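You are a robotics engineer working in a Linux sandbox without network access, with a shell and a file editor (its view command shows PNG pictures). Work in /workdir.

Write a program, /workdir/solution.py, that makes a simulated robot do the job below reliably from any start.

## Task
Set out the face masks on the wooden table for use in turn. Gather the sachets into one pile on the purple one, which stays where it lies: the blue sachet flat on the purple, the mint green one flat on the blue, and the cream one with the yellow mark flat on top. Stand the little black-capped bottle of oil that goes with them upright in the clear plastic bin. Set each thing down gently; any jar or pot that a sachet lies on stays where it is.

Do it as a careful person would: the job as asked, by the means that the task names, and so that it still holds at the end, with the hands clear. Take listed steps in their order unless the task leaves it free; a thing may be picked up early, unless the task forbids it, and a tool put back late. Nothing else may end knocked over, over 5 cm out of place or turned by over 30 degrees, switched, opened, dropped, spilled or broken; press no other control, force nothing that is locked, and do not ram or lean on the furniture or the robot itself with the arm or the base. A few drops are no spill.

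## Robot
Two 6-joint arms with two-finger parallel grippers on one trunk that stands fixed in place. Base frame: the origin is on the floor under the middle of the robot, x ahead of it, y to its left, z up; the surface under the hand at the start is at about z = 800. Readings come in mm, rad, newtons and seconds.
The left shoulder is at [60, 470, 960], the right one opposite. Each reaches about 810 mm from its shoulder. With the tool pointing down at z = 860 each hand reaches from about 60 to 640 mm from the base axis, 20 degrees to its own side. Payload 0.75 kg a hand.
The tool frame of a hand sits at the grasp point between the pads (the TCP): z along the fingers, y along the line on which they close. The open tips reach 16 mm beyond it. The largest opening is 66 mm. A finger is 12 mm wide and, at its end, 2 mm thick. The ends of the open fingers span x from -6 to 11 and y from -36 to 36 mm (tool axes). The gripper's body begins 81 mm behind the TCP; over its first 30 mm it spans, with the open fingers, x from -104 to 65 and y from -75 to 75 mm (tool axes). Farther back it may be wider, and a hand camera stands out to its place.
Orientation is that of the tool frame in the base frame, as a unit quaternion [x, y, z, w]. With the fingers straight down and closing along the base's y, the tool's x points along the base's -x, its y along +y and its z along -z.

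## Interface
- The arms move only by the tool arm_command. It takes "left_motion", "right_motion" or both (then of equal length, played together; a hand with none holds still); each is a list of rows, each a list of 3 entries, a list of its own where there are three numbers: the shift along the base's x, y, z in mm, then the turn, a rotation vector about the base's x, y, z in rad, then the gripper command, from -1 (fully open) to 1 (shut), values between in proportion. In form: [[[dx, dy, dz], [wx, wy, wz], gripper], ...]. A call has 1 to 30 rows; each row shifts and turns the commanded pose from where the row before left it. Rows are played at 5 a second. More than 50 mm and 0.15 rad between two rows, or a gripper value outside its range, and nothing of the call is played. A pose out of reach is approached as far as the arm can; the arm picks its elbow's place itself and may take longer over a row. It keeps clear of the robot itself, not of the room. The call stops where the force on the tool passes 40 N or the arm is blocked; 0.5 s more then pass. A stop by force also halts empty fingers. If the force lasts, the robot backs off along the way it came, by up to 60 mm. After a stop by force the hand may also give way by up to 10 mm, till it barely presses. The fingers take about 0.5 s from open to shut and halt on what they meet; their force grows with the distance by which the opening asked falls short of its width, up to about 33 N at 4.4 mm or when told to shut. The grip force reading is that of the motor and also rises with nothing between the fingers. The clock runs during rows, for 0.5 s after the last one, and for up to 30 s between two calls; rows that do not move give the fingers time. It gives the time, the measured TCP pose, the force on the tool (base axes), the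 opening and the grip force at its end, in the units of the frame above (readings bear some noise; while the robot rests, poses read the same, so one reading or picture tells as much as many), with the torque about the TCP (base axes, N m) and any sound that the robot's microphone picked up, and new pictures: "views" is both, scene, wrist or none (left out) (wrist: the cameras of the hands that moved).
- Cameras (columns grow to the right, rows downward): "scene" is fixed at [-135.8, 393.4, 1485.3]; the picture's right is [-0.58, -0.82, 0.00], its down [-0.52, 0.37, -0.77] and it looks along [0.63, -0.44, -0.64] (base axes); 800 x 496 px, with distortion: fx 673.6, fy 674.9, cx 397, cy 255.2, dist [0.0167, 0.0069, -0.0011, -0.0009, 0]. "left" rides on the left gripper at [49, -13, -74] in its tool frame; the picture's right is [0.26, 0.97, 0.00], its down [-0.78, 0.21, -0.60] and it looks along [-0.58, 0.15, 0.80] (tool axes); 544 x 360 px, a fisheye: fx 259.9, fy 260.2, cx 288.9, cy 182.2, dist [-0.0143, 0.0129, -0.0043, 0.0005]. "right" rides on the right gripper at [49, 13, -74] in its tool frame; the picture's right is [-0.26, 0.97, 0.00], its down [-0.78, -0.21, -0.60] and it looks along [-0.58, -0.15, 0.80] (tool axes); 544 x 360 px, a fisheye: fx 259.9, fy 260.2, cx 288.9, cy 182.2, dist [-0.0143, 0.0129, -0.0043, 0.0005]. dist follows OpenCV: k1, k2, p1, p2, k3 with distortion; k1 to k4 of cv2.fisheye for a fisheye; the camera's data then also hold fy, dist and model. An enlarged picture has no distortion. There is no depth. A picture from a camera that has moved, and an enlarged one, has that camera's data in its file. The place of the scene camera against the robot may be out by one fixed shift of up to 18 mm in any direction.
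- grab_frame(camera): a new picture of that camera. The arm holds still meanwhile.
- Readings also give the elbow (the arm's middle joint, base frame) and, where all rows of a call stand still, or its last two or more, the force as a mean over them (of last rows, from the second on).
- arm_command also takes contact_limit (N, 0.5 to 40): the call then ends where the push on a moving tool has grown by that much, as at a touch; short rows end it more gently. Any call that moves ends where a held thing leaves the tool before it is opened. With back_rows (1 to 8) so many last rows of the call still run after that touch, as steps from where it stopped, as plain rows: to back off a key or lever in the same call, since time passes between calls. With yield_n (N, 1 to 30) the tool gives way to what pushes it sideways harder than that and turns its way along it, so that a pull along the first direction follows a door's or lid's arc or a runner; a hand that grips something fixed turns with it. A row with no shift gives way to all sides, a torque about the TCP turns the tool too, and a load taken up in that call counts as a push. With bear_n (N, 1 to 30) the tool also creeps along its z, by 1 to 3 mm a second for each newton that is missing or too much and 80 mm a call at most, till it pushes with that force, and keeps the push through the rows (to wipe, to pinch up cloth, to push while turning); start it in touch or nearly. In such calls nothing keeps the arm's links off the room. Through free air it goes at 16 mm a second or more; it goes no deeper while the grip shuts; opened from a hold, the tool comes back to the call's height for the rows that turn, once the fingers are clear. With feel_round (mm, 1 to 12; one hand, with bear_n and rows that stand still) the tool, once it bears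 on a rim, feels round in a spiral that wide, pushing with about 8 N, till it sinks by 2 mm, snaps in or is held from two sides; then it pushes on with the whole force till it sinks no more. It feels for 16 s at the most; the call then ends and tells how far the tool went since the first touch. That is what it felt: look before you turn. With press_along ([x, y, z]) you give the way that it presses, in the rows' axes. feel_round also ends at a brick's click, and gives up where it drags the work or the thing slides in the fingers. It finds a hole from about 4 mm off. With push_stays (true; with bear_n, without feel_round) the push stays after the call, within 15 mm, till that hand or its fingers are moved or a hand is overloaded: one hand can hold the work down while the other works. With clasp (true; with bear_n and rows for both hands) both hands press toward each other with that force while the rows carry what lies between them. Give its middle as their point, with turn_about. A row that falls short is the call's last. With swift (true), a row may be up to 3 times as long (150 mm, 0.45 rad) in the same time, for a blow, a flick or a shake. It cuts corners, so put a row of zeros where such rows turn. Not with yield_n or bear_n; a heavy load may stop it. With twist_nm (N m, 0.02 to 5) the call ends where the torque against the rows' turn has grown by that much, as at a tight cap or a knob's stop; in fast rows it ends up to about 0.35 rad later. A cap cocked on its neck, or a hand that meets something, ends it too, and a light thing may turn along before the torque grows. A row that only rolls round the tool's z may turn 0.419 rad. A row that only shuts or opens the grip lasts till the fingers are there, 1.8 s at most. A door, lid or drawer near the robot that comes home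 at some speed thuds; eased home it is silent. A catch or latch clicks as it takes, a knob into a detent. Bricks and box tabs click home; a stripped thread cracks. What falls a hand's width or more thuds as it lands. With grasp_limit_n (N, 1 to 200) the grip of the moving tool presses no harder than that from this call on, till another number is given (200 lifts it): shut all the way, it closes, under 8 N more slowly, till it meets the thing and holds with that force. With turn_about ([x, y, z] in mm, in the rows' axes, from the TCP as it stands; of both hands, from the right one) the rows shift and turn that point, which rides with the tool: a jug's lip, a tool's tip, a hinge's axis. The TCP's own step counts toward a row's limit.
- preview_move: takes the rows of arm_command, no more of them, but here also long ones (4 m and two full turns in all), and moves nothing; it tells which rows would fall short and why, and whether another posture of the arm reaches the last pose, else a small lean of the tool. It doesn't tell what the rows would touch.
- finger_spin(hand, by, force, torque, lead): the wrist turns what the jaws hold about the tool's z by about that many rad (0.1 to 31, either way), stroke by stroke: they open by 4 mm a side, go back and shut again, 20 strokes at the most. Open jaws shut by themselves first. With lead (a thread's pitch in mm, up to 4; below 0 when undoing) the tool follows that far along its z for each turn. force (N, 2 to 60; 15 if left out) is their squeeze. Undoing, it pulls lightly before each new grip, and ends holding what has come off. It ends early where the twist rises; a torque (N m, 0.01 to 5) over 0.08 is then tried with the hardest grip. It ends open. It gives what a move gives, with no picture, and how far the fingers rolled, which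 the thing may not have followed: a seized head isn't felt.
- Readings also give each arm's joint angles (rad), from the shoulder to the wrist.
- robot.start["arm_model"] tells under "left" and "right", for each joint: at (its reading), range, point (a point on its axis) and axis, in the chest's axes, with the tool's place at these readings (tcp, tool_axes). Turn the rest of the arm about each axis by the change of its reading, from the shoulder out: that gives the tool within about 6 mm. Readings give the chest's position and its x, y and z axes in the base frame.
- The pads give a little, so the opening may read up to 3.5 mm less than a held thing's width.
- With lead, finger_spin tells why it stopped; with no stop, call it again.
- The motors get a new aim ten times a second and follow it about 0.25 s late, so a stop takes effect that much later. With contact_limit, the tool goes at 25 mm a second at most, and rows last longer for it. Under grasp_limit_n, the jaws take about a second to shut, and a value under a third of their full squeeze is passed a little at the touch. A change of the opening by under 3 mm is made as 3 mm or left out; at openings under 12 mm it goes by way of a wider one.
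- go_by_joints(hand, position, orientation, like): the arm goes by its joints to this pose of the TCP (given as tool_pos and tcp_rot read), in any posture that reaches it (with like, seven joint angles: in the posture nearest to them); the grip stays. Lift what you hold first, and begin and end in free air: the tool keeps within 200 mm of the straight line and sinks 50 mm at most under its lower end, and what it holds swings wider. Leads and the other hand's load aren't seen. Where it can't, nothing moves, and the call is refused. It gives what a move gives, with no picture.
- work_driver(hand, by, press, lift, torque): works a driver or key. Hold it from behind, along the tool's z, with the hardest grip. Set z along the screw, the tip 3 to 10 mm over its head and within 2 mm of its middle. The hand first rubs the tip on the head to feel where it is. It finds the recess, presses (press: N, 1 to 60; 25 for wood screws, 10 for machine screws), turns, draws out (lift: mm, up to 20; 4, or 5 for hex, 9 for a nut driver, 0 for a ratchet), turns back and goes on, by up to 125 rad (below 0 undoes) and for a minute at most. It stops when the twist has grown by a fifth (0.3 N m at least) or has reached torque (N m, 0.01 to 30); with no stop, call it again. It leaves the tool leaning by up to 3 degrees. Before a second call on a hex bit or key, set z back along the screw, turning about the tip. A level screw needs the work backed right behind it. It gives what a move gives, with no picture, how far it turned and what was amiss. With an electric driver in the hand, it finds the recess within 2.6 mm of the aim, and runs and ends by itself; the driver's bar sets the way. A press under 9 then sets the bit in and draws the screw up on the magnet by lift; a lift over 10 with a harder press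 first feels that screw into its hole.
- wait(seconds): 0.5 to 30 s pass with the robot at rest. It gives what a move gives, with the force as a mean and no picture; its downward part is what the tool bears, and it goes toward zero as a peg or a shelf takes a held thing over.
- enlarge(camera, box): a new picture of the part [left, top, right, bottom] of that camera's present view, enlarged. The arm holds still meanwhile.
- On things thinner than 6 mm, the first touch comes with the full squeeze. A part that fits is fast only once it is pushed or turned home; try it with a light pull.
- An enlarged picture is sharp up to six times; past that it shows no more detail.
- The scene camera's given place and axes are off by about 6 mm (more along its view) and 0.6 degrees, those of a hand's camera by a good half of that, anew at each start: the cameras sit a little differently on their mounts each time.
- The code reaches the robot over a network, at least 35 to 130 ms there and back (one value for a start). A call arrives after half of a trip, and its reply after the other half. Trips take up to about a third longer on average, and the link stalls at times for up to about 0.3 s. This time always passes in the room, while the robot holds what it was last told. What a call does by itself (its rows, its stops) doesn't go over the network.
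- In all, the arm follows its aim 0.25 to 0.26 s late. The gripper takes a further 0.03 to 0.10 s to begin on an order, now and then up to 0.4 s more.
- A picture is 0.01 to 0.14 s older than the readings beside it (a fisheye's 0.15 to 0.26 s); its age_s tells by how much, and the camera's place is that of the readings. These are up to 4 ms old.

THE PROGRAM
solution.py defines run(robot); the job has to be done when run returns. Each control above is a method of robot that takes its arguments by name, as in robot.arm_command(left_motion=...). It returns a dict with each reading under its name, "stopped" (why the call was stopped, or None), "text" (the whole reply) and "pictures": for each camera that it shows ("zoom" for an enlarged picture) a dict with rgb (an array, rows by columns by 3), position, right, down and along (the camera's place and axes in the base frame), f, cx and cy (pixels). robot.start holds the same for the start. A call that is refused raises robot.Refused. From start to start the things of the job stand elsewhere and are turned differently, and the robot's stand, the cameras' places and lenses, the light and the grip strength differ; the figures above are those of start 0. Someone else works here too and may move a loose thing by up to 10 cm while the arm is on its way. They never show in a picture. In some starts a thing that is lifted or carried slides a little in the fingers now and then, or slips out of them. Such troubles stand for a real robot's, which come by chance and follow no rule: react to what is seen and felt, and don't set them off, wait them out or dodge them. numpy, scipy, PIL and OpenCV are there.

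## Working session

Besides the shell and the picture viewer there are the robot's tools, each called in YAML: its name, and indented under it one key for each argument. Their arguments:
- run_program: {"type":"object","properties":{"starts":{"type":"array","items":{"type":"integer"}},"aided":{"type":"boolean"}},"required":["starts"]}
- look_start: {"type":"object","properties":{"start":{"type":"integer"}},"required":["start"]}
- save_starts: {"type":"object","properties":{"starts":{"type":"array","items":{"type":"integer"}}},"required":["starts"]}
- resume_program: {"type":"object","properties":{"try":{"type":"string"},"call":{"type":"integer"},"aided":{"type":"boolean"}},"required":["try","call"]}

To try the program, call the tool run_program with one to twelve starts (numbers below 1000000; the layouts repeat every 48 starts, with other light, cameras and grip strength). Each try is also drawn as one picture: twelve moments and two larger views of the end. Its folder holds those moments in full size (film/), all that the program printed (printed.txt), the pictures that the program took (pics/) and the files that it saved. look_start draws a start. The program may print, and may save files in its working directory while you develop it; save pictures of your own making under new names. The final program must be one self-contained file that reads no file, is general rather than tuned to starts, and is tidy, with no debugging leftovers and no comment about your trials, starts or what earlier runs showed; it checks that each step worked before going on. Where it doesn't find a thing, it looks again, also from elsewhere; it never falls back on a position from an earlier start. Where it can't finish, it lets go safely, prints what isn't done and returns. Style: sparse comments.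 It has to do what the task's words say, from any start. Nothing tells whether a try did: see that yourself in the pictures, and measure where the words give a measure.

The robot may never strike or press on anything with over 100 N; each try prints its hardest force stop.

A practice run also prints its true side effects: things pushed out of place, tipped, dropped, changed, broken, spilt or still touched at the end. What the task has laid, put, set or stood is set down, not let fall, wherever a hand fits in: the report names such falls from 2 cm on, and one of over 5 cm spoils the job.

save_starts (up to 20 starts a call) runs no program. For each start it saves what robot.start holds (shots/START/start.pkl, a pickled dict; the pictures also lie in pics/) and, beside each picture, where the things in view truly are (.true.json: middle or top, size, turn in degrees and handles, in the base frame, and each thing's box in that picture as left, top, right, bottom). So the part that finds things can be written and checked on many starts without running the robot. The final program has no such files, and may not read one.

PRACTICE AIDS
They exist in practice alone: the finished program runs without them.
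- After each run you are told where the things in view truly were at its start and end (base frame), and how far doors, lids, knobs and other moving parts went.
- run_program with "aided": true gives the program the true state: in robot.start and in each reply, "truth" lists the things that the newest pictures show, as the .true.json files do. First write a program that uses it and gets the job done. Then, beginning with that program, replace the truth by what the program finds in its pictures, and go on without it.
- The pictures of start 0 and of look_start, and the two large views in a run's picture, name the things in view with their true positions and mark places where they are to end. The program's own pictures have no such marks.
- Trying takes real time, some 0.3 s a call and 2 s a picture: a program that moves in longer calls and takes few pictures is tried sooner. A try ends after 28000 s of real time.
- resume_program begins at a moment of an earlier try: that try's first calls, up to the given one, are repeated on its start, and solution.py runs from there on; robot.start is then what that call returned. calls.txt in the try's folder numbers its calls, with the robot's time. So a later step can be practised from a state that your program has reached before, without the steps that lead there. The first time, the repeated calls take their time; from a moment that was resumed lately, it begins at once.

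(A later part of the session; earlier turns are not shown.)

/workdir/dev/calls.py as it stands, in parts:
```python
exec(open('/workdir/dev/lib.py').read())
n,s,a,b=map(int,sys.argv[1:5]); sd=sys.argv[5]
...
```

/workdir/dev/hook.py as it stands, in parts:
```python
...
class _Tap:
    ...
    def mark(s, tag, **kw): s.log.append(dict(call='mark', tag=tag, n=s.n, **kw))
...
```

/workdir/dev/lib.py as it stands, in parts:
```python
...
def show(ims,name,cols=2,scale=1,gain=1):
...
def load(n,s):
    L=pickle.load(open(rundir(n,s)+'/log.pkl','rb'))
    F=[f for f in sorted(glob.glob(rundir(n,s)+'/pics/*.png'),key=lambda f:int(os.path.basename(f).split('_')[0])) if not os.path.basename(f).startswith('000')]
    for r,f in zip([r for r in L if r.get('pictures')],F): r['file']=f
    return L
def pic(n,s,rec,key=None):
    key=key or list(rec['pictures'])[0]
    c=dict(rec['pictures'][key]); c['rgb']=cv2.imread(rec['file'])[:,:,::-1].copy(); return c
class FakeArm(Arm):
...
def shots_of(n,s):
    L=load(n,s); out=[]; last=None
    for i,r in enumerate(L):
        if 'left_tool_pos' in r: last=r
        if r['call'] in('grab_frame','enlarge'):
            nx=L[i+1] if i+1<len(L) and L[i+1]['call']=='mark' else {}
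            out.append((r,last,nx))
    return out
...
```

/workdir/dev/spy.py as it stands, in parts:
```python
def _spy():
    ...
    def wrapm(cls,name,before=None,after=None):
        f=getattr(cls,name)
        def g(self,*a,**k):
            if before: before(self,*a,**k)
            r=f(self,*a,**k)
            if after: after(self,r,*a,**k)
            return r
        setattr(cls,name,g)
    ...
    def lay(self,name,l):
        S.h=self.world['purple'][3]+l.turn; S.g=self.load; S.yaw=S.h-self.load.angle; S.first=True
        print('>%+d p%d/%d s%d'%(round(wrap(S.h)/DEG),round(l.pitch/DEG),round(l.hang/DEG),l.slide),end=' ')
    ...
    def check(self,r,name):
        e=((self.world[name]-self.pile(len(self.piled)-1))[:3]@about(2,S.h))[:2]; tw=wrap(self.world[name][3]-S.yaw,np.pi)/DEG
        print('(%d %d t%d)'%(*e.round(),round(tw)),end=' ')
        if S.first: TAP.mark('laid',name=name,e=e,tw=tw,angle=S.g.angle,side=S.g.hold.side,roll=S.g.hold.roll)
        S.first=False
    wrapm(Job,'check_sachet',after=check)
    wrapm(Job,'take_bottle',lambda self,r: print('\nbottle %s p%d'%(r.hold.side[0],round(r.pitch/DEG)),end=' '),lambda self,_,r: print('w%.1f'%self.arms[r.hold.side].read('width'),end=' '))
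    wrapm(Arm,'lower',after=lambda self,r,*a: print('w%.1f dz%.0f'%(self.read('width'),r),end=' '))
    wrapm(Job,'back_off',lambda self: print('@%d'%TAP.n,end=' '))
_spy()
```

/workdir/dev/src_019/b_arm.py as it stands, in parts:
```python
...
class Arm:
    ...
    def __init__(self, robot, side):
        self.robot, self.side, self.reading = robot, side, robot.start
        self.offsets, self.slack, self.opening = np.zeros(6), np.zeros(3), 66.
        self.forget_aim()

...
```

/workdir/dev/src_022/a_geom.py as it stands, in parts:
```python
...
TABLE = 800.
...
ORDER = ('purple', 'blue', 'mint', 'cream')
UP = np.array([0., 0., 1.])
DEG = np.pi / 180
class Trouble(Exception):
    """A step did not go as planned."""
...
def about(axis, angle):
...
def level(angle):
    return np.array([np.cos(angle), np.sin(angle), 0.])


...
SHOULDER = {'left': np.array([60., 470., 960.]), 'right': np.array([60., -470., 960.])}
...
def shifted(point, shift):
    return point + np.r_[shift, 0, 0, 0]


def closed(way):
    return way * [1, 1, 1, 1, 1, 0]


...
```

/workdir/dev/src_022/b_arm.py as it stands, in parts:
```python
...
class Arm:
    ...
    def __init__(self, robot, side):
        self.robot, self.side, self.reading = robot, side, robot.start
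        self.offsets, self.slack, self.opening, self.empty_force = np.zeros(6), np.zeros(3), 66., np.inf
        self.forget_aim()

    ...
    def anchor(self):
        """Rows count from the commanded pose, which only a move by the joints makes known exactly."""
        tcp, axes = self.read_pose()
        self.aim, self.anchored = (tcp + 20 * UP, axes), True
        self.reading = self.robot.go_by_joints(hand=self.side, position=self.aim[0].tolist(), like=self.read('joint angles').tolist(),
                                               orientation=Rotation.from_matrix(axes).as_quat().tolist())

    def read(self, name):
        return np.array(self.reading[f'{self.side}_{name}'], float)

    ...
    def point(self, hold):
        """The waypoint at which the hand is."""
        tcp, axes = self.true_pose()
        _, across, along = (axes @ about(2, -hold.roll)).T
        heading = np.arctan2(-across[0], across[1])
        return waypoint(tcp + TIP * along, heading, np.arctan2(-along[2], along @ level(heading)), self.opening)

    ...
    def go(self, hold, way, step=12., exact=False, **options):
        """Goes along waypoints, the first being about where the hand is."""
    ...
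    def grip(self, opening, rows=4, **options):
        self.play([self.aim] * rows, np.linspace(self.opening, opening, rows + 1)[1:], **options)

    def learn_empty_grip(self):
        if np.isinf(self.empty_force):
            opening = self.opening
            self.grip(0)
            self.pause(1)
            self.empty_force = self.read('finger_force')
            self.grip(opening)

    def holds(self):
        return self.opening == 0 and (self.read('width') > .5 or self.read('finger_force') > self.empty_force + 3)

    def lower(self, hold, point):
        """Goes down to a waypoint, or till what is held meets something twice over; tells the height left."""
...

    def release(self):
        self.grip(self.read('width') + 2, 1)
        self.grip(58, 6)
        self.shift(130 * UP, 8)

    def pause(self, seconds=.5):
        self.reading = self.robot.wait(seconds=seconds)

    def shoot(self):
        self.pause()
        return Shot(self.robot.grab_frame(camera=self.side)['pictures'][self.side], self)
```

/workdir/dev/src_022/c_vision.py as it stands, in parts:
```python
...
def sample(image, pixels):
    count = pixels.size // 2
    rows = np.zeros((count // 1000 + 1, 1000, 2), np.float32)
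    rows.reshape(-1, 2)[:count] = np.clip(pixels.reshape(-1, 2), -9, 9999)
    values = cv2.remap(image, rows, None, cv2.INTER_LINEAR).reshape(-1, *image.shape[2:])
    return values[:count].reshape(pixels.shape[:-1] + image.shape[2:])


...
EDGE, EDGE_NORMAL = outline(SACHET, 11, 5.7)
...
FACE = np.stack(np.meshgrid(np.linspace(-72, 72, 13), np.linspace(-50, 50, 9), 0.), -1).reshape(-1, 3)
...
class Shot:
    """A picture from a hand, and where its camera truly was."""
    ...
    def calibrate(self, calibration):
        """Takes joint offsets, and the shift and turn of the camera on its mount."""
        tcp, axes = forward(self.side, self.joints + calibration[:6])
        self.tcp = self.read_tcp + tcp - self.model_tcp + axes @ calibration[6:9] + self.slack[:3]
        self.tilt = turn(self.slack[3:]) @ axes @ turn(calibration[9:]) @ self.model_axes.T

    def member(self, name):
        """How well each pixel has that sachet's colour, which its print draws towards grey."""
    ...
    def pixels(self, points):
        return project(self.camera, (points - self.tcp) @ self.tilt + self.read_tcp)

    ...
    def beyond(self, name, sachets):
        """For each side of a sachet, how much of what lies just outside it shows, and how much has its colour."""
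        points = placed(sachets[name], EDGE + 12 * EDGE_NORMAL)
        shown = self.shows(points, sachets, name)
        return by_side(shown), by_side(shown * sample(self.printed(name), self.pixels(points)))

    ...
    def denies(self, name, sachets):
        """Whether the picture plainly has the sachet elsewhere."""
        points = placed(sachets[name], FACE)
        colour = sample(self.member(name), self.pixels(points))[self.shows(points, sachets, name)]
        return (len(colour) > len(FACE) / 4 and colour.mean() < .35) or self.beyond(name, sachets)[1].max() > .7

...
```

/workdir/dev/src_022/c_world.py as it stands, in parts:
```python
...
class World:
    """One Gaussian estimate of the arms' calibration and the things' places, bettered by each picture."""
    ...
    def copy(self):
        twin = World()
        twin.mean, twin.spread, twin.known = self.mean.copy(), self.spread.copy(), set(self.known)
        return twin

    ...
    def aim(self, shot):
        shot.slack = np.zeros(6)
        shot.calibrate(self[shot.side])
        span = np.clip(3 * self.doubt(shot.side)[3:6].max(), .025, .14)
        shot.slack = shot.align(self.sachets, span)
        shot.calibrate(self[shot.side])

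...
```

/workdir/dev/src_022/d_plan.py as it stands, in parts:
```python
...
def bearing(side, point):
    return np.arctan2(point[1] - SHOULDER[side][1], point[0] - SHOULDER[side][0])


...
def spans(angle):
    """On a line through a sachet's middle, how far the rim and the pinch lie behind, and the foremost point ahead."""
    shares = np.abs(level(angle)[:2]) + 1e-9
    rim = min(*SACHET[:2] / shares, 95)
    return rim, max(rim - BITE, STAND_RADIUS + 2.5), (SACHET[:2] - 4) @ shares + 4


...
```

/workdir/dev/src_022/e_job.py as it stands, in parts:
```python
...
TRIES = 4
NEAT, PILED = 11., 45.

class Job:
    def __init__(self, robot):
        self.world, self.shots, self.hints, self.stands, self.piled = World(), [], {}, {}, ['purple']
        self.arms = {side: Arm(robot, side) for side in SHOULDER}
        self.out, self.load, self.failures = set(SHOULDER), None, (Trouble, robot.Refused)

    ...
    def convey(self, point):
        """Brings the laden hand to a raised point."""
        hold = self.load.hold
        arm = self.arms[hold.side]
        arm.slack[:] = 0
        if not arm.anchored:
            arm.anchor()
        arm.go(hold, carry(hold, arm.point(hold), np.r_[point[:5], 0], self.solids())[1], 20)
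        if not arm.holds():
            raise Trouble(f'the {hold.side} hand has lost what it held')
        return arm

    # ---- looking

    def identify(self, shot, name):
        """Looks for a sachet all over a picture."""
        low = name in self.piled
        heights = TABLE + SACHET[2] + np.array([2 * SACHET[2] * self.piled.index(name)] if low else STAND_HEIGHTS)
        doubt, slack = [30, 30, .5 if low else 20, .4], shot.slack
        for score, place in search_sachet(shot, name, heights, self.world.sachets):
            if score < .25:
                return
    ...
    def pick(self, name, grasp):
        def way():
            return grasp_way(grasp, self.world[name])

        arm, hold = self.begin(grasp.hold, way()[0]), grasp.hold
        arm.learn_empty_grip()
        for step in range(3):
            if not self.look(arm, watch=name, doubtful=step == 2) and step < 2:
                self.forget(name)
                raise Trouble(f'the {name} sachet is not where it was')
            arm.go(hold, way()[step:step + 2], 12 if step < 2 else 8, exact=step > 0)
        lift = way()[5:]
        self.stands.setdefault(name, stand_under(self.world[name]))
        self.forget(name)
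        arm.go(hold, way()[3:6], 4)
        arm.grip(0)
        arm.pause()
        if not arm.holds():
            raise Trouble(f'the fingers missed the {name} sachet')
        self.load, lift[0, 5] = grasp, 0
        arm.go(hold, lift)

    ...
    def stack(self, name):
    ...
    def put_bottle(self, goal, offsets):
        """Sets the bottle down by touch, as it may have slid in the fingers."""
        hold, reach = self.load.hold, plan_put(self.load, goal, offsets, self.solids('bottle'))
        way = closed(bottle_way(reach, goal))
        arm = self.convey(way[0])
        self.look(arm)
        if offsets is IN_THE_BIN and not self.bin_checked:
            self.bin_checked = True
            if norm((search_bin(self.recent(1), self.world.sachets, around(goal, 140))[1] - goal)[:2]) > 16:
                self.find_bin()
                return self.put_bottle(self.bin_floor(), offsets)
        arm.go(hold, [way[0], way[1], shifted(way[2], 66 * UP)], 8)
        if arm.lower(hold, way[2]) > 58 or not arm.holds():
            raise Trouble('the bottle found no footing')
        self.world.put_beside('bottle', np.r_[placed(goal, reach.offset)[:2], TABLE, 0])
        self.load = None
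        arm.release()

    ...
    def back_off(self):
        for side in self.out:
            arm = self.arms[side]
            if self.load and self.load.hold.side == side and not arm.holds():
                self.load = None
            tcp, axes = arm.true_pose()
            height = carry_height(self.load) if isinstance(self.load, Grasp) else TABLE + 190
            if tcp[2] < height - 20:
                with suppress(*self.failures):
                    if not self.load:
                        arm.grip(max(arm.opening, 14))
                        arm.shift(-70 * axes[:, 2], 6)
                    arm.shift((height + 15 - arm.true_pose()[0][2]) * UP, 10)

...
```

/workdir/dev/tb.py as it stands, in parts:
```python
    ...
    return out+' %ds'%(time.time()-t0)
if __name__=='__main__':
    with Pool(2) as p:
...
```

```bash
cd /workdir; python - <<'E'
import re
def sub(f,a,b,c=1):
    s=open(f).read(); assert s.count(a)>=1,(f,a); open(f,'w').write(s.replace(a,b) if c==0 else s.replace(a,b,c))
B='src/b_arm.py'; J='src/e_job.py'; V='src/c_vision.py'; P='src/d_plan.py'
sub(B,"self.offsets, self.slack, self.opening, self.empty_force = np.zeros(6), np.zeros(3), 66., np.inf","self.offsets, self.slack, self.opening = np.zeros(6), np.zeros(3), 66.")
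sub(B,'''        self.aim, self.anchored = (tcp + 20 * UP, axes), True
        self.reading = self.robot.go_by_joints(hand=self.side, position=self.aim[0].tolist(), like=self.read('joint angles').tolist(),
                                               orientation=Rotation.from_matrix(axes).as_quat().tolist())
''','''        inward = -level(bearing(self.side, tcp))
        for goal in (tcp + 20 * UP, tcp + 10 * UP + 20 * inward, tcp + 35 * inward, tcp):
            with suppress(self.robot.Refused):
                self.reading = self.robot.go_by_joints(
                    hand=self.side, position=goal.tolist(), orientation=Rotation.from_matrix(axes).as_quat().tolist(),
                    like=self.read('joint angles').tolist())
                self.aim, self.anchored = (goal, axes), True
                return
''')
s=open(B).read()
a=s.index('    def learn_empty_grip'); b=s.index('    def release')
s=s[:a]+'''    def lower(self, hold, point, step=7.):
        """Goes down in steps to a little below a waypoint, or till the hand is held up; tells the height left."""
        last = self.point(hold)
        left = last[2] - point[2]
        for height in np.arange(left - step, -2 * step, -step):
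            way = closed(np.array([last, shifted(point, height * UP)]))
            self.go(hold, way, step / 2)
            last, left = way[1], self.point(hold)[2] - point[2]
            if left > height + 11:
                break
        return left

'''+s[b:]
open(B,'w').write(s)
sub(J,'''        if not arm.holds():
            raise Trouble(f'the {hold.side} hand has lost what it held')
''','''        if self.bottle_lost():
            raise Trouble('the bottle has left the fingers')
''')
sub(J,'''    # ---- looking
''','''    def bottle_lost(self):
        return isinstance(self.load, Reach) and self.arms[self.load.hold.side].read('width') < 8

    # ---- looking
''')
sub(J,"        arm.learn_empty_grip()\n","")
sub(J,'''        arm.grip(0)
        arm.pause()
        if not arm.holds():
''','''        arm.grip(0)
        if arm.read('width') < .05:
''')
sub(J,"if arm.lower(hold, way[2]) > 58 or not arm.holds():","if arm.lower(hold, way[2]) > 58 or self.bottle_lost():")
sub(J,"arm.go(hold, [way[0], way[1], shifted(way[2], 66 * UP)], 8)","arm.go(hold, way[:2], 8)")
sub(J,'''        for side in self.out:
            arm = self.arms[side]
            if self.load and self.load.hold.side == side and not arm.holds():
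                self.load = None
''','''        if self.bottle_lost():
            self.load = None
        for side in self.out:
            arm = self.arms[side]
''')
sub(J,"self.out, self.load, self.failures = set(SHOULDER), None, (Trouble, robot.Refused)","self.out, self.load, self.bin_checked = set(SHOULDER), None, False\n        self.failures = Trouble, robot.Refused")
sub(V,"return (len(colour) > len(FACE) / 4 and colour.mean() < .35) or self.beyond(name, sachets)[1].max() > .7","return len(colour) > len(FACE) / 4 and colour.mean() < .35")
sub(V,"EDGE + 12 * EDGE_NORMAL","EDGE + 18 * EDGE_NORMAL")
sub(J,"NEAT, PILED = 11., 45.","NEAT, PILED = 30., 45.")
E
cat >> dev/spy.py <<'E'
E
python - <<'E'
s=open('/workdir/dev/spy.py').read()
s=s.replace("_spy()\n","_spy()\n") 
s=s.replace("    wrapm(Job,'back_off'","""    def go(self,r,hold,way,*a,**k):
        if k.get('exact') and len(way)>5:
            self.shoot(); TAP.mark('layend',side=self.side,point=self.point(hold),grasp=(hold.roll,)+tuple(S.g[1:]),mean=S.job.world.mean.copy(),known=set(S.job.world.known),piled=list(S.job.piled),aslack=self.slack.copy(),slack=S.job.shots[-1].slack,way=np.array(way))
    wrapm(Arm,'go',after=go)
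    wrapm(Job,'back_off'""")
s=s.replace("S.h=self.world","S.job=self; S.h=self.world")
open('/workdir/dev/spy.py','w').write(s)
E
dev/mk.sh dev/spy.py
```

```text
(no output)
```

run_program:
  starts: [8,9,11,13,16,18,22,25]

```text
start 8: the program ran to its end; ended at 310 s after 162 calls; force stops 0; side effects: none; picture: runs/023_start8/film.png
truly, at the start (base frame, mm): oil dropper bottle middle [400.0, 119.0, 840.0], turned -90.0 degrees; clear organiser bin top [524.0, -116.0, 803.0], turned -4.0 degrees; face mask sachet middle [370.0, -21.0, 897.0], turned -90.0 degrees; face mask sachet middle [595.0, 160.0, 802.0], turned -164.0 degrees; face mask sachet middle [580.0, 329.0, 855.0], turned -90.0 degrees; face mask sachet middle [380.0, 259.0, 855.0], turned -90.0 degrees; cotton bud pot middle [370.0, -21.0, 847.0], turned -90.0 degrees; lid middle [400.0, 119.0, 874.0], turned -90.0 degrees; clay mask jar middle [380.0, 259.0, 825.0], turned -90.0 degrees; clear organiser bin middle [524.0, -116.0, 837.0], turned -4.0 degrees; face cream jar middle [580.0, 329.0, 825.0], turned -90.0 degrees
truly, at the end (base frame, mm): oil dropper bottle middle [525.0, -87.0, 843.0], turned -67.0 degrees; clear organiser bin top [522.0, -117.0, 803.0], turned -4.0 degrees; face mask sachet middle [586.0, 161.0, 807.0]; face mask sachet middle [595.0, 160.0, 802.0], turned -164.0 degrees; face mask sachet middle [582.0, 146.0, 811.0]; face mask sachet middle [610.0, 153.0, 815.0]; lid middle [380.0, 259.0, 848.0], turned -90.0 degrees; clay mask jar middle [380.0, 259.0, 825.0], turned -90.0 degrees; lid middle [580.0, 327.0, 848.0], turned -90.0 degrees; dial middle [-50.0, -720.0, 868.0], turned to 0.0 degrees (shut 0.0, open 355.0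)
truly, parts that move: dial turns from 0 (shut) to 355 (open) degrees: 0 at the start, 0 to 0 on the way, 0 at the end
views 5
bl lu f102 p20 >-5 p57/57 s0 (-11 2 t4) 
mi lu f90 p20 >-5 p57/57 s0 (-6 -14 t-11) 
cr lu f90 p20 >-5 p57/57 s0 (20 1 t0) 
bottle r p60 w30.9 w30.9 dz-0 Done: the sachets are piled and the bottle stands in the bin.

start 9: the program ran to its end; ended at 280 s after 160 calls; force stops 0; side effects: none; picture: runs/023_start9/film.png
truly, at the start (base frame, mm): oil dropper bottle middle [400.0, 56.0, 840.0], turned -90.0 degrees; clear organiser bin top [530.0, -134.0, 803.0], turned 0.0 degrees; face mask sachet middle [370.0, -84.0, 897.0], turned -90.0 degrees; face mask sachet middle [527.0, 90.0, 802.0], turned 118.0 degrees; face mask sachet middle [580.0, 266.0, 855.0], turned -90.0 degrees; face mask sachet middle [380.0, 196.0, 855.0], turned -90.0 degrees; cotton bud pot middle [370.0, -84.0, 847.0], turned -90.0 degrees; lid middle [400.0, 56.0, 874.0], turned -90.0 degrees; clay mask jar middle [380.0, 196.0, 825.0], turned -90.0 degrees; clear organiser bin middle [530.0, -134.0, 837.0], turned 0.0 degrees; face cream jar middle [580.0, 266.0, 825.0], turned -90.0 degrees
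truly, at the end (base frame, mm): oil dropper bottle middle [526.0, -129.0, 843.0], turned -140.0 degrees; clear organiser bin top [530.0, -134.0, 803.0], turned 0.0 degrees; face mask sachet middle [538.0, 87.0, 807.0]; face mask sachet middle [527.0, 90.0, 802.0], turned 118.0 degrees; face mask sachet middle [533.0, 84.0, 811.0]; face mask sachet middle [543.0, 100.0, 815.0]; lid middle [380.0, 195.0, 848.0], turned -90.0 degrees; dial middle [-50.0, -720.0, 868.0], turned to 0.0 degrees (shut 0.0, open 355.0)
truly, parts that move: dial turns from 0 (shut) to 355 (open) degrees: 0 at the start, 0 to 0 on the way, 0 at the end
views 5
bl lu f102 p20 >-62 p57/57 s0 (7 9 t10) 
mi lu f90 p20 >-62 p57/57 s0 (4 -2 t-2) 
cr lu f90 p20 >-62 p38/40 s0 (-6 18 t10) 
bottle r p72 w31.0 w31.0 dz-1 Done: the sachets are piled and the bottle stands in the bin.

start 11: the program ran to its end; ended at 445 s after 239 calls; force stops 0; side effects: none; picture: runs/023_start11/film.png
truly, at the start (base frame, mm): oil dropper bottle middle [450.0, 120.0, 840.0], turned -90.0 degrees; clear organiser bin top [550.0, -101.0, 803.0], turned 176.0 degrees; face mask sachet middle [420.0, -20.0, 897.0], turned -90.0 degrees; face mask sachet middle [628.0, 154.0, 802.0], turned -69.0 degrees; face mask sachet middle [630.0, 330.0, 855.0], turned -90.0 degrees; face mask sachet middle [430.0, 260.0, 855.0], turned -90.0 degrees; cotton bud pot middle [420.0, -20.0, 847.0], turned -90.0 degrees; lid middle [450.0, 120.0, 874.0], turned -90.0 degrees; clear organiser bin middle [550.0, -101.0, 837.0], turned 176.0 degrees; clay mask jar middle [430.0, 260.0, 825.0], turned -90.0 degrees
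truly, at the end (base frame, mm): oil dropper bottle middle [554.0, -99.0, 843.0], turned -95.0 degrees; clear organiser bin top [552.0, -100.0, 803.0], turned 176.0 degrees; face mask sachet middle [619.0, 143.0, 807.0]; face mask sachet middle [628.0, 154.0, 802.0], turned -69.0 degrees; face mask sachet middle [636.0, 138.0, 811.0]; face mask sachet middle [629.0, 144.0, 815.0]; lid middle [430.0, 258.0, 848.0], turned -90.0 degrees; clay mask jar middle [430.0, 258.0, 825.0], turned -90.0 degrees; kitchen timer middle [0.0, -720.0, 837.0], turned -170.0 degrees
truly, parts that move: dial turns from 0 (shut) to 355 (open) degrees: 0 at the start, 0 to 0 on the way, 0 at the end
views 5
bl ld f144 p20 >-8 p47/48 s0 <bl?54>(-41 -71 t-56) (-14 -46 t-70) (-8 -11 t-53) 
mi lu f102 p20 >-58 p47/48 s0 (16 4 t12) 
cr lu f90 p20 >-58 p38/40 s0 (-1 -4 t-3) 
bottle l p85 w30.2 w30.2 dz-1 
bottle r p60 w30.0 w30.0 dz0 Done: the sachets are piled and the bottle stands in the bin.

start 13: the program ran to its end; ended at 339 s after 186 calls; force stops 0; side effects: none; picture: runs/023_start13/film.png
truly, at the start (base frame, mm): oil dropper bottle middle [400.0, 119.0, 840.0], turned -90.0 degrees; clear organiser bin top [520.0, -184.0, 803.0], turned 168.0 degrees; face mask sachet middle [370.0, -21.0, 897.0], turned -90.0 degrees; face mask sachet middle [553.0, 44.0, 802.0], turned -28.0 degrees; face mask sachet middle [580.0, 329.0, 855.0], turned -90.0 degrees; face mask sachet middle [380.0, 259.0, 855.0], turned -90.0 degrees; cotton bud pot middle [370.0, -21.0, 847.0], turned -90.0 degrees; lid middle [400.0, 119.0, 874.0], turned -90.0 degrees; clay mask jar middle [380.0, 259.0, 825.0], turned -90.0 degrees; clear organiser bin middle [520.0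, -184.0, 837.0], turned 168.0 degrees; face cream jar middle [580.0, 329.0, 825.0], turned -90.0 degrees
truly, at the end (base frame, mm): oil dropper bottle middle [528.0, -158.0, 843.0], turned -73.0 degrees; clear organiser bin top [520.0, -184.0, 803.0], turned 168.0 degrees; face mask sachet middle [573.0, 60.0, 807.0]; face mask sachet middle [553.0, 44.0, 802.0], turned -28.0 degrees; face mask sachet middle [571.0, 59.0, 811.0]; face mask sachet middle [543.0, 39.0, 814.0]; lid middle [380.0, 259.0, 848.0], turned -90.0 degrees; clay mask jar middle [380.0, 259.0, 825.0], turned -90.0 degrees; lid middle [580.0, 328.0, 848.0], turned -90.0 degrees
views 5
bl lu f102 p20 >-78 p38/40 s0 (-1 19 t16) 
mi lu f90 p20 >-48 p57/57 s0 (-3 9 t-7) 
cr lu f66 p20 >-58 p47/48 s0 <cr?118>(3 -33 t-37) (-2 -20 t-66) 
bottle r p50 w30.7 w30.7 dz1 Done: the sachets are piled and the bottle stands in the bin.

start 16: the program ran to its end; ended at 273 s after 155 calls; force stops 0; side effects: none; picture: runs/023_start16/film.png
truly, at the start (base frame, mm): oil dropper bottle middle [400.0, 70.0, 840.0], turned -90.0 degrees; clear organiser bin top [505.0, -180.0, 803.0], turned -177.0 degrees; face mask sachet middle [370.0, -70.0, 897.0], turned -90.0 degrees; face mask sachet middle [561.0, 46.0, 802.0], turned 44.0 degrees; face mask sachet middle [580.0, 280.0, 855.0], turned -90.0 degrees; face mask sachet middle [380.0, 210.0, 855.0], turned -90.0 degrees; cotton bud pot middle [370.0, -70.0, 847.0], turned -90.0 degrees; lid middle [400.0, 70.0, 874.0], turned -90.0 degrees; clear organiser bin middle [505.0, -180.0, 837.0], turned -177.0 degrees; clay mask jar middle [380.0, 210.0, 825.0], turned -90.0 degrees; face cream jar middle [580.0,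 280.0, 825.0], turned -90.0 degrees
truly, at the end (base frame, mm): oil dropper bottle middle [505.0, -154.0, 843.0], turned -54.0 degrees; clear organiser bin top [505.0, -180.0, 803.0], turned -177.0 degrees; face mask sachet middle [563.0, 58.0, 807.0]; face mask sachet middle [561.0, 46.0, 802.0], turned 44.0 degrees; face mask sachet middle [562.0, 48.0, 811.0]; face mask sachet middle [555.0, 49.0, 815.0]; lid middle [380.0, 209.0, 848.0], turned -90.0 degrees; clay mask jar middle [380.0, 209.0, 825.0], turned -90.0 degrees
truly, parts that move: dial turns from 0 (shut) to 355 (open) degrees: 0 at the start, 0 to 0 on the way, 0 at the end
views 5
bl ld f0 p20 >-46 p57/57 s20 (-8 10 t20) 
mi lu f90 p20 >-76 p47/48 s0 (2 0 t-2) 
cr lu f90 p20 >-76 p47/48 s0 (-4 -8 t-4) 
bottle r p60 w31.0 w31.0 dz0 Done: the sachets are piled and the bottle stands in the bin.

start 18: the program ran to its end; ended at 279 s after 161 calls; force stops 0; side effects: none; picture: runs/023_start18/film.png
truly, at the start (base frame, mm): oil dropper bottle middle [400.0, 103.0, 840.0], turned -90.0 degrees; clear organiser bin top [527.0, -132.0, 803.0], turned -163.0 degrees; face mask sachet middle [370.0, -37.0, 897.0], turned -90.0 degrees; face mask sachet middle [607.0, 97.0, 802.0], turned -87.0 degrees; face mask sachet middle [580.0, 313.0, 855.0], turned -90.0 degrees; face mask sachet middle [380.0, 243.0, 855.0], turned -90.0 degrees; cotton bud pot middle [370.0, -37.0, 847.0], turned -90.0 degrees; lid middle [400.0, 103.0, 874.0], turned -90.0 degrees; clear organiser bin middle [527.0, -132.0, 837.0], turned -163.0 degrees; clay mask jar middle [380.0, 243.0, 825.0], turned -90.0 degrees
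truly, at the end (base frame, mm): oil dropper bottle middle [529.0, -130.0, 843.0], turned -122.0 degrees; clear organiser bin top [527.0, -132.0, 803.0], turned -163.0 degrees; face mask sachet middle [612.0, 115.0, 807.0]; face mask sachet middle [606.0, 97.0, 802.0], turned -88.0 degrees; face mask sachet middle [592.0, 86.0, 811.0]; face mask sachet middle [610.0, 100.0, 815.0]; lid middle [380.0, 243.0, 848.0], turned -90.0 degrees; clay mask jar middle [380.0, 243.0, 825.0], turned -90.0 degrees; lid middle [580.0, 313.0, 848.0], turned -90.0 degrees
views 5
bl ld f0 p20 >-17 p47/48 s0 (0 20 t17) 
mi lu f114 p20 >-57 p38/40 s0 (5 -24 t-14) 
cr lu f102 p20 >-67 p47/48 s0 (-4 13 t16) 
bottle r p60 w30.8 w30.8 dz-0 Done: the sachets are piled and the bottle stands in the bin.

start 22: the program ran to its end; ended at 301 s after 176 calls; force stops 1, the hardest at 40 N; side effects: none; picture: runs/023_start22/film.png
truly, at the start (base frame, mm): oil dropper bottle middle [336.0, -10.0, 840.0], turned -90.0 degrees; clear organiser bin top [517.0, -173.0, 803.0], turned 11.0 degrees; face mask sachet middle [306.0, -150.0, 897.0], turned -90.0 degrees; face mask sachet middle [575.0, 52.0, 802.0], turned -58.0 degrees; face mask sachet middle [516.0, 200.0, 855.0], turned -90.0 degrees; face mask sachet middle [316.0, 130.0, 855.0], turned -90.0 degrees; lid middle [336.0, -10.0, 874.0], turned -90.0 degrees; cotton bud pot middle [306.0, -150.0, 847.0], turned -90.0 degrees; clay mask jar middle [316.0, 130.0, 825.0], turned -90.0 degrees; face cream jar middle [516.0, 200.0, 825.0], turned -90.0 degrees; clear organiser bin middle [517.0, -173.0, 837.0], turned 11.0 degrees
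truly, at the end (base frame, mm): oil dropper bottle middle [523.0, -173.0, 843.0], turned -107.0 degrees; clear organiser bin top [517.0, -173.0, 803.0], turned 11.0 degrees; face mask sachet middle [572.0, 33.0, 807.0]; face mask sachet middle [575.0, 52.0, 802.0], turned -58.0 degrees; face mask sachet middle [564.0, 28.0, 810.0]; face mask sachet middle [569.0, 40.0, 815.0]
truly, parts that move: dial turns from 0 (shut) to 355 (open) degrees: 0 at the start, 0 to 0 on the way, 0 at the end
views 7
bl ld f144 p20 >+2 p38/40 s0 (-6 -20 t-15) 
mi lu f90 p20 >-58 p57/57 s20 (6 -14 t-8) 
cr lu f90 p20 >-18 p47/48 s0 (-2 0 t1) 
bottle r p85 w31.0 w30.4 dz-3 Done: the sachets are piled and the bottle stands in the bin.

start 25: the program ran to its end; ended at 277 s after 161 calls; force stops 0; side effects: none; picture: runs/023_start25/film.png
truly, at the start (base frame, mm): oil dropper bottle middle [400.0, 31.0, 840.0], turned -90.0 degrees; clear organiser bin top [521.0, -185.0, 803.0], turned 5.0 degrees; face mask sachet middle [370.0, -109.0, 897.0], turned -90.0 degrees; face mask sachet middle [576.0, 20.0, 802.0], turned 179.0 degrees; face mask sachet middle [580.0, 241.0, 855.0], turned -90.0 degrees; face mask sachet middle [380.0, 171.0, 855.0], turned -90.0 degrees; cotton bud pot middle [370.0, -109.0, 847.0], turned -90.0 degrees; lid middle [400.0, 31.0, 874.0], turned -90.0 degrees; clay mask jar middle [380.0, 171.0, 825.0], turned -90.0 degrees; clear organiser bin middle [521.0, -185.0, 837.0], turned 5.0 degrees; face cream jar middle [580.0, 241.0, 825.0], turned -90.0 degrees
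truly, at the end (base frame, mm): oil dropper bottle middle [518.0, -186.0, 843.0], turned -129.0 degrees; clear organiser bin top [519.0, -186.0, 803.0], turned 6.0 degrees; face mask sachet middle [585.0, 29.0, 806.0]; face mask sachet middle [576.0, 20.0, 803.0]; face mask sachet middle [569.0, 19.0, 809.0]; face mask sachet middle [570.0, 18.0, 814.0]
views 5
bl ru f90 p20 >+18 p47/48 s20 (11 5 t1) 
mi lu f90 p20 >-62 p47/48 s0 (-2 -14 t-12) 
cr lu f90 p20 >-21 p47/48 s0 (-3 -1 t-6) 
bottle r p72 w30.8 w30.8 dz-1 Done: the sachets are piled and the bottle stands in the bin.
```

```bash
cd /workdir; export OMP_NUM_THREADS=1 OPENBLAS_NUM_THREADS=1; cat > dev/layend.py <<'E'
exec(open('/workdir/dev/lib.py').read())
def cases(runs):
    for d in runs:
        n,s=d.split('/')[-1].split('_start'); L=load(n,s)
        for i,r in enumerate(L):
            if r['call']=='mark' and r['tag']=='layend':
                g=L[i-1]; last=[q for q in L[:i] if 'left_tool_pos' in q][-1]
                sh=Shot(pic(n,s,g),FakeArm(r['side'],last)); w=World(); w.mean=r['mean'].copy(); w.known=set(r['known'])
                sh.slack=r['slack']; sh.calibrate(w[r['side']])
                laid=[q for q in L[i:] if q['call']=='mark' and q['tag']=='laid']
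                yield s,ORDER[len(r['piled'])],sh,w,r,(laid[0] if laid else None)
if __name__=='__main__':
    ims=[]
    for s,name,sh,w,r,laid in cases(sorted(glob.glob('/workdir/runs/023_*'))):
        im=sh.camera['rgb'].astype(float); im=np.clip(im*105/im[im.sum(2)>20].mean(),0,255).astype(np.uint8).copy()
        cv2.putText(im,'%s %s %s %d'%(s,name,laid['e'].round(),laid['tw']),(5,340),0,.8,(255,255,0),2); ims.append(im)
    show(ims[:12],'a',cols=3,scale=.85); show(ims[12:],'b',cols=3,scale=.85)
E
python dev/layend.py; python - <<'E'
exec(open('/workdir/dev/lib.py').read())
L=load(23,22)
for r in L:
    if r.get('stopped'): print(r['n'],r['stopped'])
E
```

```text
78 stopped (left hand): the force on the tool passed its limit at 40 N (the readings are from after the stop); the commanded pose is now the measured one
```

View /workdir/view/a.png

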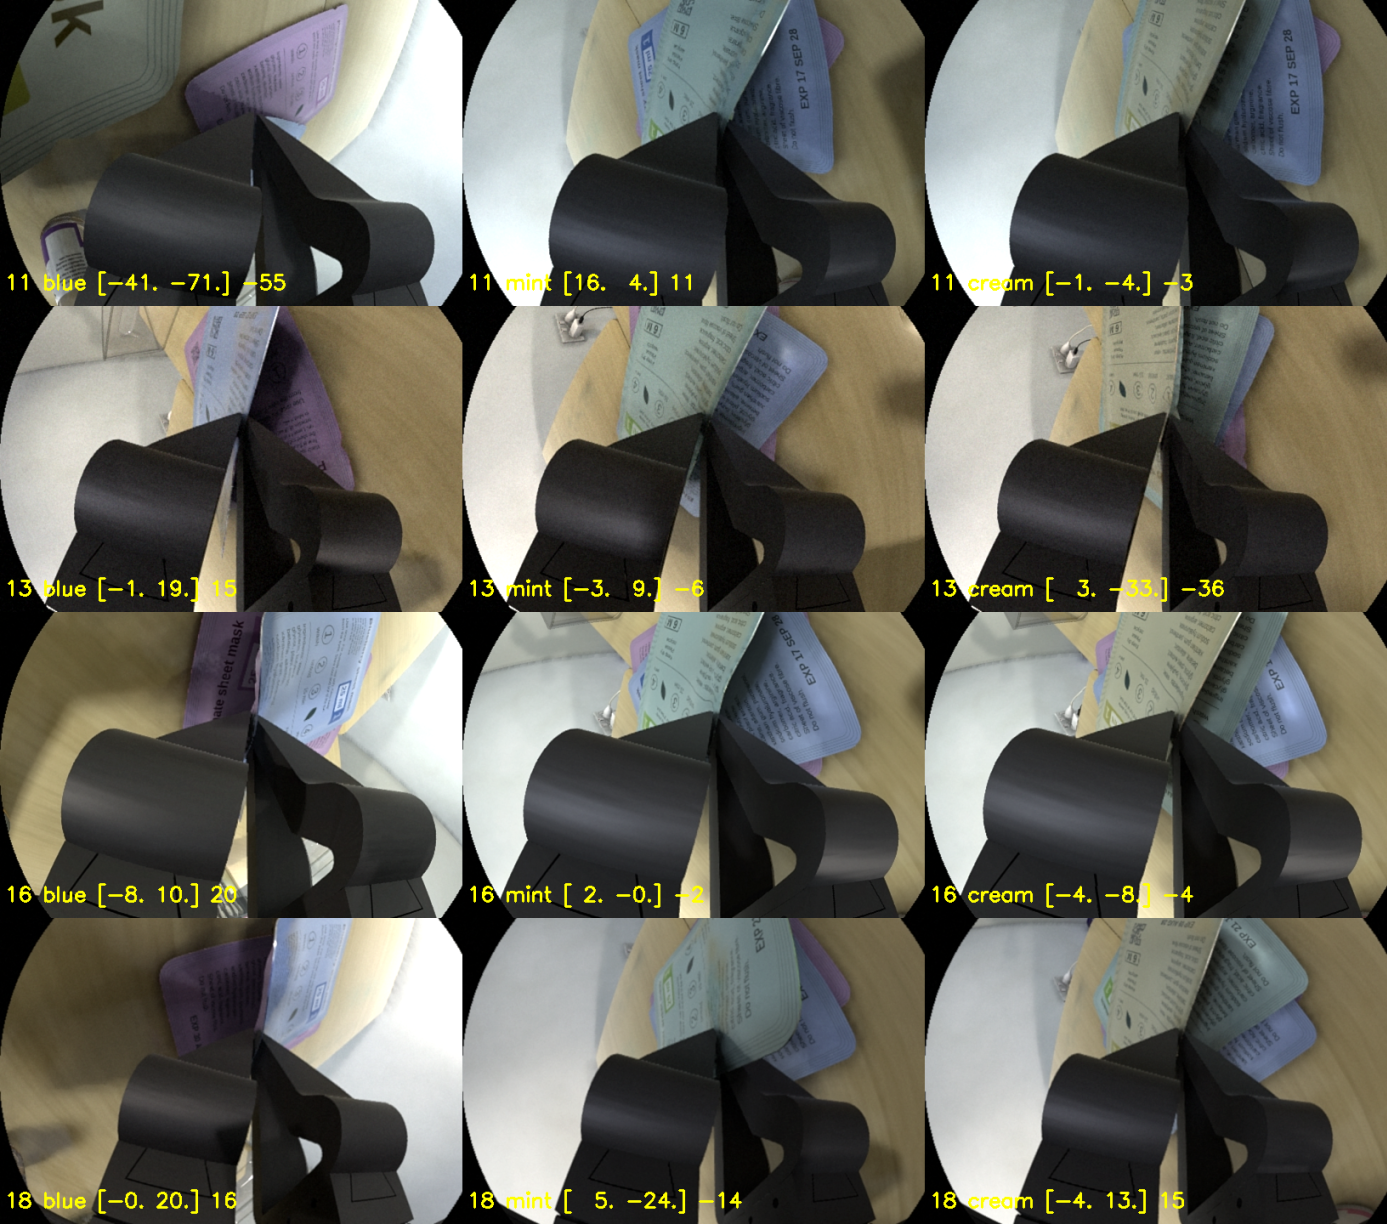

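```bash
cd /workdir; export OMP_NUM_THREADS=1 OPENBLAS_NUM_THREADS=1; cat > dev/theld.py <<'E'
import sys
src=open('/workdir/dev/layend.py').read().split("if __name__")[0]; exec(src)
def held(point,angle,floor,twist,out,aside,dslope=0):
    """plate points -> world"""
    back=spans(angle)[1]
    def f(P):
        flat=(P@about(2,angle)+np.array([back,0,0])+np.stack([out,aside,0*out],-1)[:,None])@np.swapaxes(about(2,twist),1,2)
        return flat
    front=f(EDGE)[...,0].max(1)
    slope=np.arcsin(np.clip((point[2]-floor)/front,0,1))+dslope
    R=about(2,point[3])@about(1,slope)
    return (lambda P: f(P*[1,1,0])@np.swapaxes(R,1,2)+point[:3]),f,front,slope
def fit(sh,name,point,angle,floor):
    tw,out,aside,ds=[a.ravel() for a in np.meshgrid(np.arange(-84,85,3)*DEG,np.arange(-6,22,3.),np.arange(-12,13,6.),np.array([-3,0,3])*DEG)]
    to,f,front,slope=held(point,angle,floor,tw,out,aside,ds)
    m=sh.member(name); sc=-.02*(aside/10)**2-.01*(ds/3/DEG)**2
    for P,wt in (((EDGE-5*EDGE_NORMAL)[::2],1),((EDGE+5*EDGE_NORMAL)[::2],-1)):
        px=sh.pixels(to(P)); sc=sc+wt*((sample(m,px)-.4)*sample(sh.clear,px)).sum(1)/20
    b=np.argmax(sc); c=f(np.zeros((1,3)))[b,0]
    far=front[b]*np.cos(slope[b]-ds[b]); centre=point[:3]+about(2,point[3])@np.array([far-(front[b]-c[0]),c[1],0])
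    return sc[b],tw[b],out[b],aside[b],ds[b],centre,to(EDGE)[b]
if __name__=='__main__':
    ims=[];R=[]
    for s,name,sh,w,r,laid in cases(sorted(sum((glob.glob('/workdir/runs/%s_*'%a) for a in sys.argv[1:]),[]))):
        t=time.time(); k=len(r['piled']); pile=(w['purple'][:2]+w[r['piled'][-1]][:2])/2
        sc,tw,out,aside,ds,c,E=fit(sh,name,r['point'],r['grasp'][1],TABLE+5*k+2)
        e=(np.r_[c[:2]-pile,0]@about(2,r['point'][3]))[:2]
        print(s,name,'f%d p%d'%(r['grasp'][1]/DEG%180+.5,r['point'][4]/DEG),'sc %.2f tw %d out %d as %d ds %d'%(sc,round(tw/DEG),out,aside,round(ds/DEG)),e.round(),'| true',laid['e'].round(),round(laid['tw']),'| miss',(laid['e']-e).round(),round(laid['tw']-tw/DEG),'%.1fs'%(time.time()-t))
        R.append([*(laid['e']-e),laid['tw']-tw/DEG])
        im=sh.camera['rgb'].astype(float); im=np.clip(im*105/im[im.sum(2)>20].mean(),0,255).astype(np.uint8).copy()
        for u in sh.pixels(E): cv2.circle(im,tuple(int(round(v)) for v in np.clip(u,-99,999)),2,(255,0,0),-1)
        cv2.putText(im,'%s %s'%(s,name),(5,340),0,.8,(255,255,0),2); ims.append(im[:230,100:440])
    print(np.median(R,0),np.median(np.abs(R-np.median(R,0)),0)*1.48)
    show(ims,'a',cols=5,scale=.85)
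E
python dev/theld.py 023
```

```text
11 blue f144 p46 sc 0.39 tw -57 out -6 as -6 ds 0 [-52. -61.] | true [-41. -71.] -56 | miss [ 11. -10.] 1 0.2s
11 mint f102 p46 sc 0.53 tw 12 out 3 as 12 ds 3 [-9. 20.] | true [16.  4.] 12 | miss [ 25. -16.] 0 0.1s
11 cream f90 p37 sc 0.57 tw -6 out 6 as -12 ds 3 [ -3. -17.] | true [-1. -4.] -3 | miss [ 2. 13.] 3 0.1s
13 blue f102 p38 sc 0.64 tw 18 out 12 as 6 ds 3 [-0. 22.] | true [-1. 19.] 16 | miss [-1. -3.] -2 0.1s
13 mint f90 p56 sc 0.45 tw -9 out -3 as 0 ds 0 [-12.  -5.] | true [-3.  9.] -7 | miss [ 9. 15.] 2 0.1s
13 cream f66 p47 sc 0.41 tw -6 out 6 as 12 ds 3 [-2.  6.] | true [  3. -33.] -37 | miss [  5. -40.] -31 0.1s
16 blue f0 p57 sc 0.76 tw 18 out 18 as -6 ds 3 [ 7. 17.] | true [-8. 10.] 20 | miss [-15.  -8.] 2 0.1s
16 mint f90 p46 sc 0.47 tw -9 out 6 as -6 ds 3 [ -4. -13.] | true [ 2. -0.] -2 | miss [ 6. 13.] 7 0.1s
16 cream f90 p47 sc 0.54 tw -12 out 3 as 6 ds 3 [-5. -3.] | true [-4. -8.] -4 | miss [ 1. -4.] 8 0.1s
18 blue f0 p46 sc 0.64 tw 18 out 15 as -6 ds 3 [ 5. 16.] | true [-0. 20.] 17 | miss [-6.  4.] -1 0.1s
18 mint f114 p38 sc 0.50 tw -21 out 0 as 12 ds 3 [-6. -4.] | true [  5. -24.] -14 | miss [ 11. -20.] 7 0.1s
18 cream f102 p47 sc 0.76 tw 15 out 12 as 6 ds 3 [-0. 19.] | true [-4. 13.] 16 | miss [-4. -7.] 1 0.1s
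22 blue f144 p37 sc 0.56 tw -18 out -6 as 12 ds 3 [-14. -11.] | true [ -6. -20.] -15 | miss [  8. -10.] 3 0.1s
22 mint f90 p57 sc 0.69 tw -9 out 15 as 0 ds 3 [ 7. -9.] | true [  6. -14.] -8 | miss [-1. -5.] 1 0.1s
22 cream f90 p46 sc 0.67 tw 6 out 9 as 12 ds 3 [-0. 17.] | true [-2.  0.] 1 | miss [ -2. -17.] -5 0.1s
25 blue f90 p47 sc 0.71 tw -6 out 9 as -12 ds 0 [ -1. -17.] | true [11.  5.] 1 | miss [12. 22.] 7 0.1s
25 mint f90 p46 sc 0.60 tw -15 out 9 as 0 ds 3 [ -1. -12.] | true [ -2. -14.] -12 | miss [-2. -2.] 3 0.1s
25 cream f90 p47 sc 0.54 tw 0 out 9 as 12 ds 3 [ 0. 11.] | true [-3. -1.] -6 | miss [ -3. -12.] -6 0.1s
8 blue f102 p56 sc 0.60 tw 6 out 9 as 6 ds 3 [-2.  9.] | true [-11.   2.] 4 | miss [-9. -8.] -2 0.1s
8 mint f90 p56 sc 0.48 tw -15 out 3 as 0 ds 3 [ -9. -10.] | true [ -6. -14.] -11 | miss [ 3. -4.] 4 0.1s
8 cream f90 p56 sc 0.60 tw 0 out 15 as 0 ds 3 [ 6. -1.] | true [20.  1.] 0 | miss [13.  2.] 0 0.1s
9 blue f102 p57 sc 0.64 tw 18 out 12 as 12 ds 3 [-5. 27.] | true [7. 9.] 10 | miss [ 12. -19.] -8 0.1s
9 mint f90 p56 sc 0.47 tw -3 out 6 as 6 ds 3 [-3.  4.] | true [ 4. -2.] -2 | miss [ 7. -5.] 1 0.1s
9 cream f90 p38 sc 0.48 tw -3 out 12 as 0 ds 3 [ 5. -3.] | true [-6. 18.] 10 | miss [-11.  20.] 13 0.1s
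[ 2.2  -4.92  1.18] [ 8.99 10.21  3.54]
```

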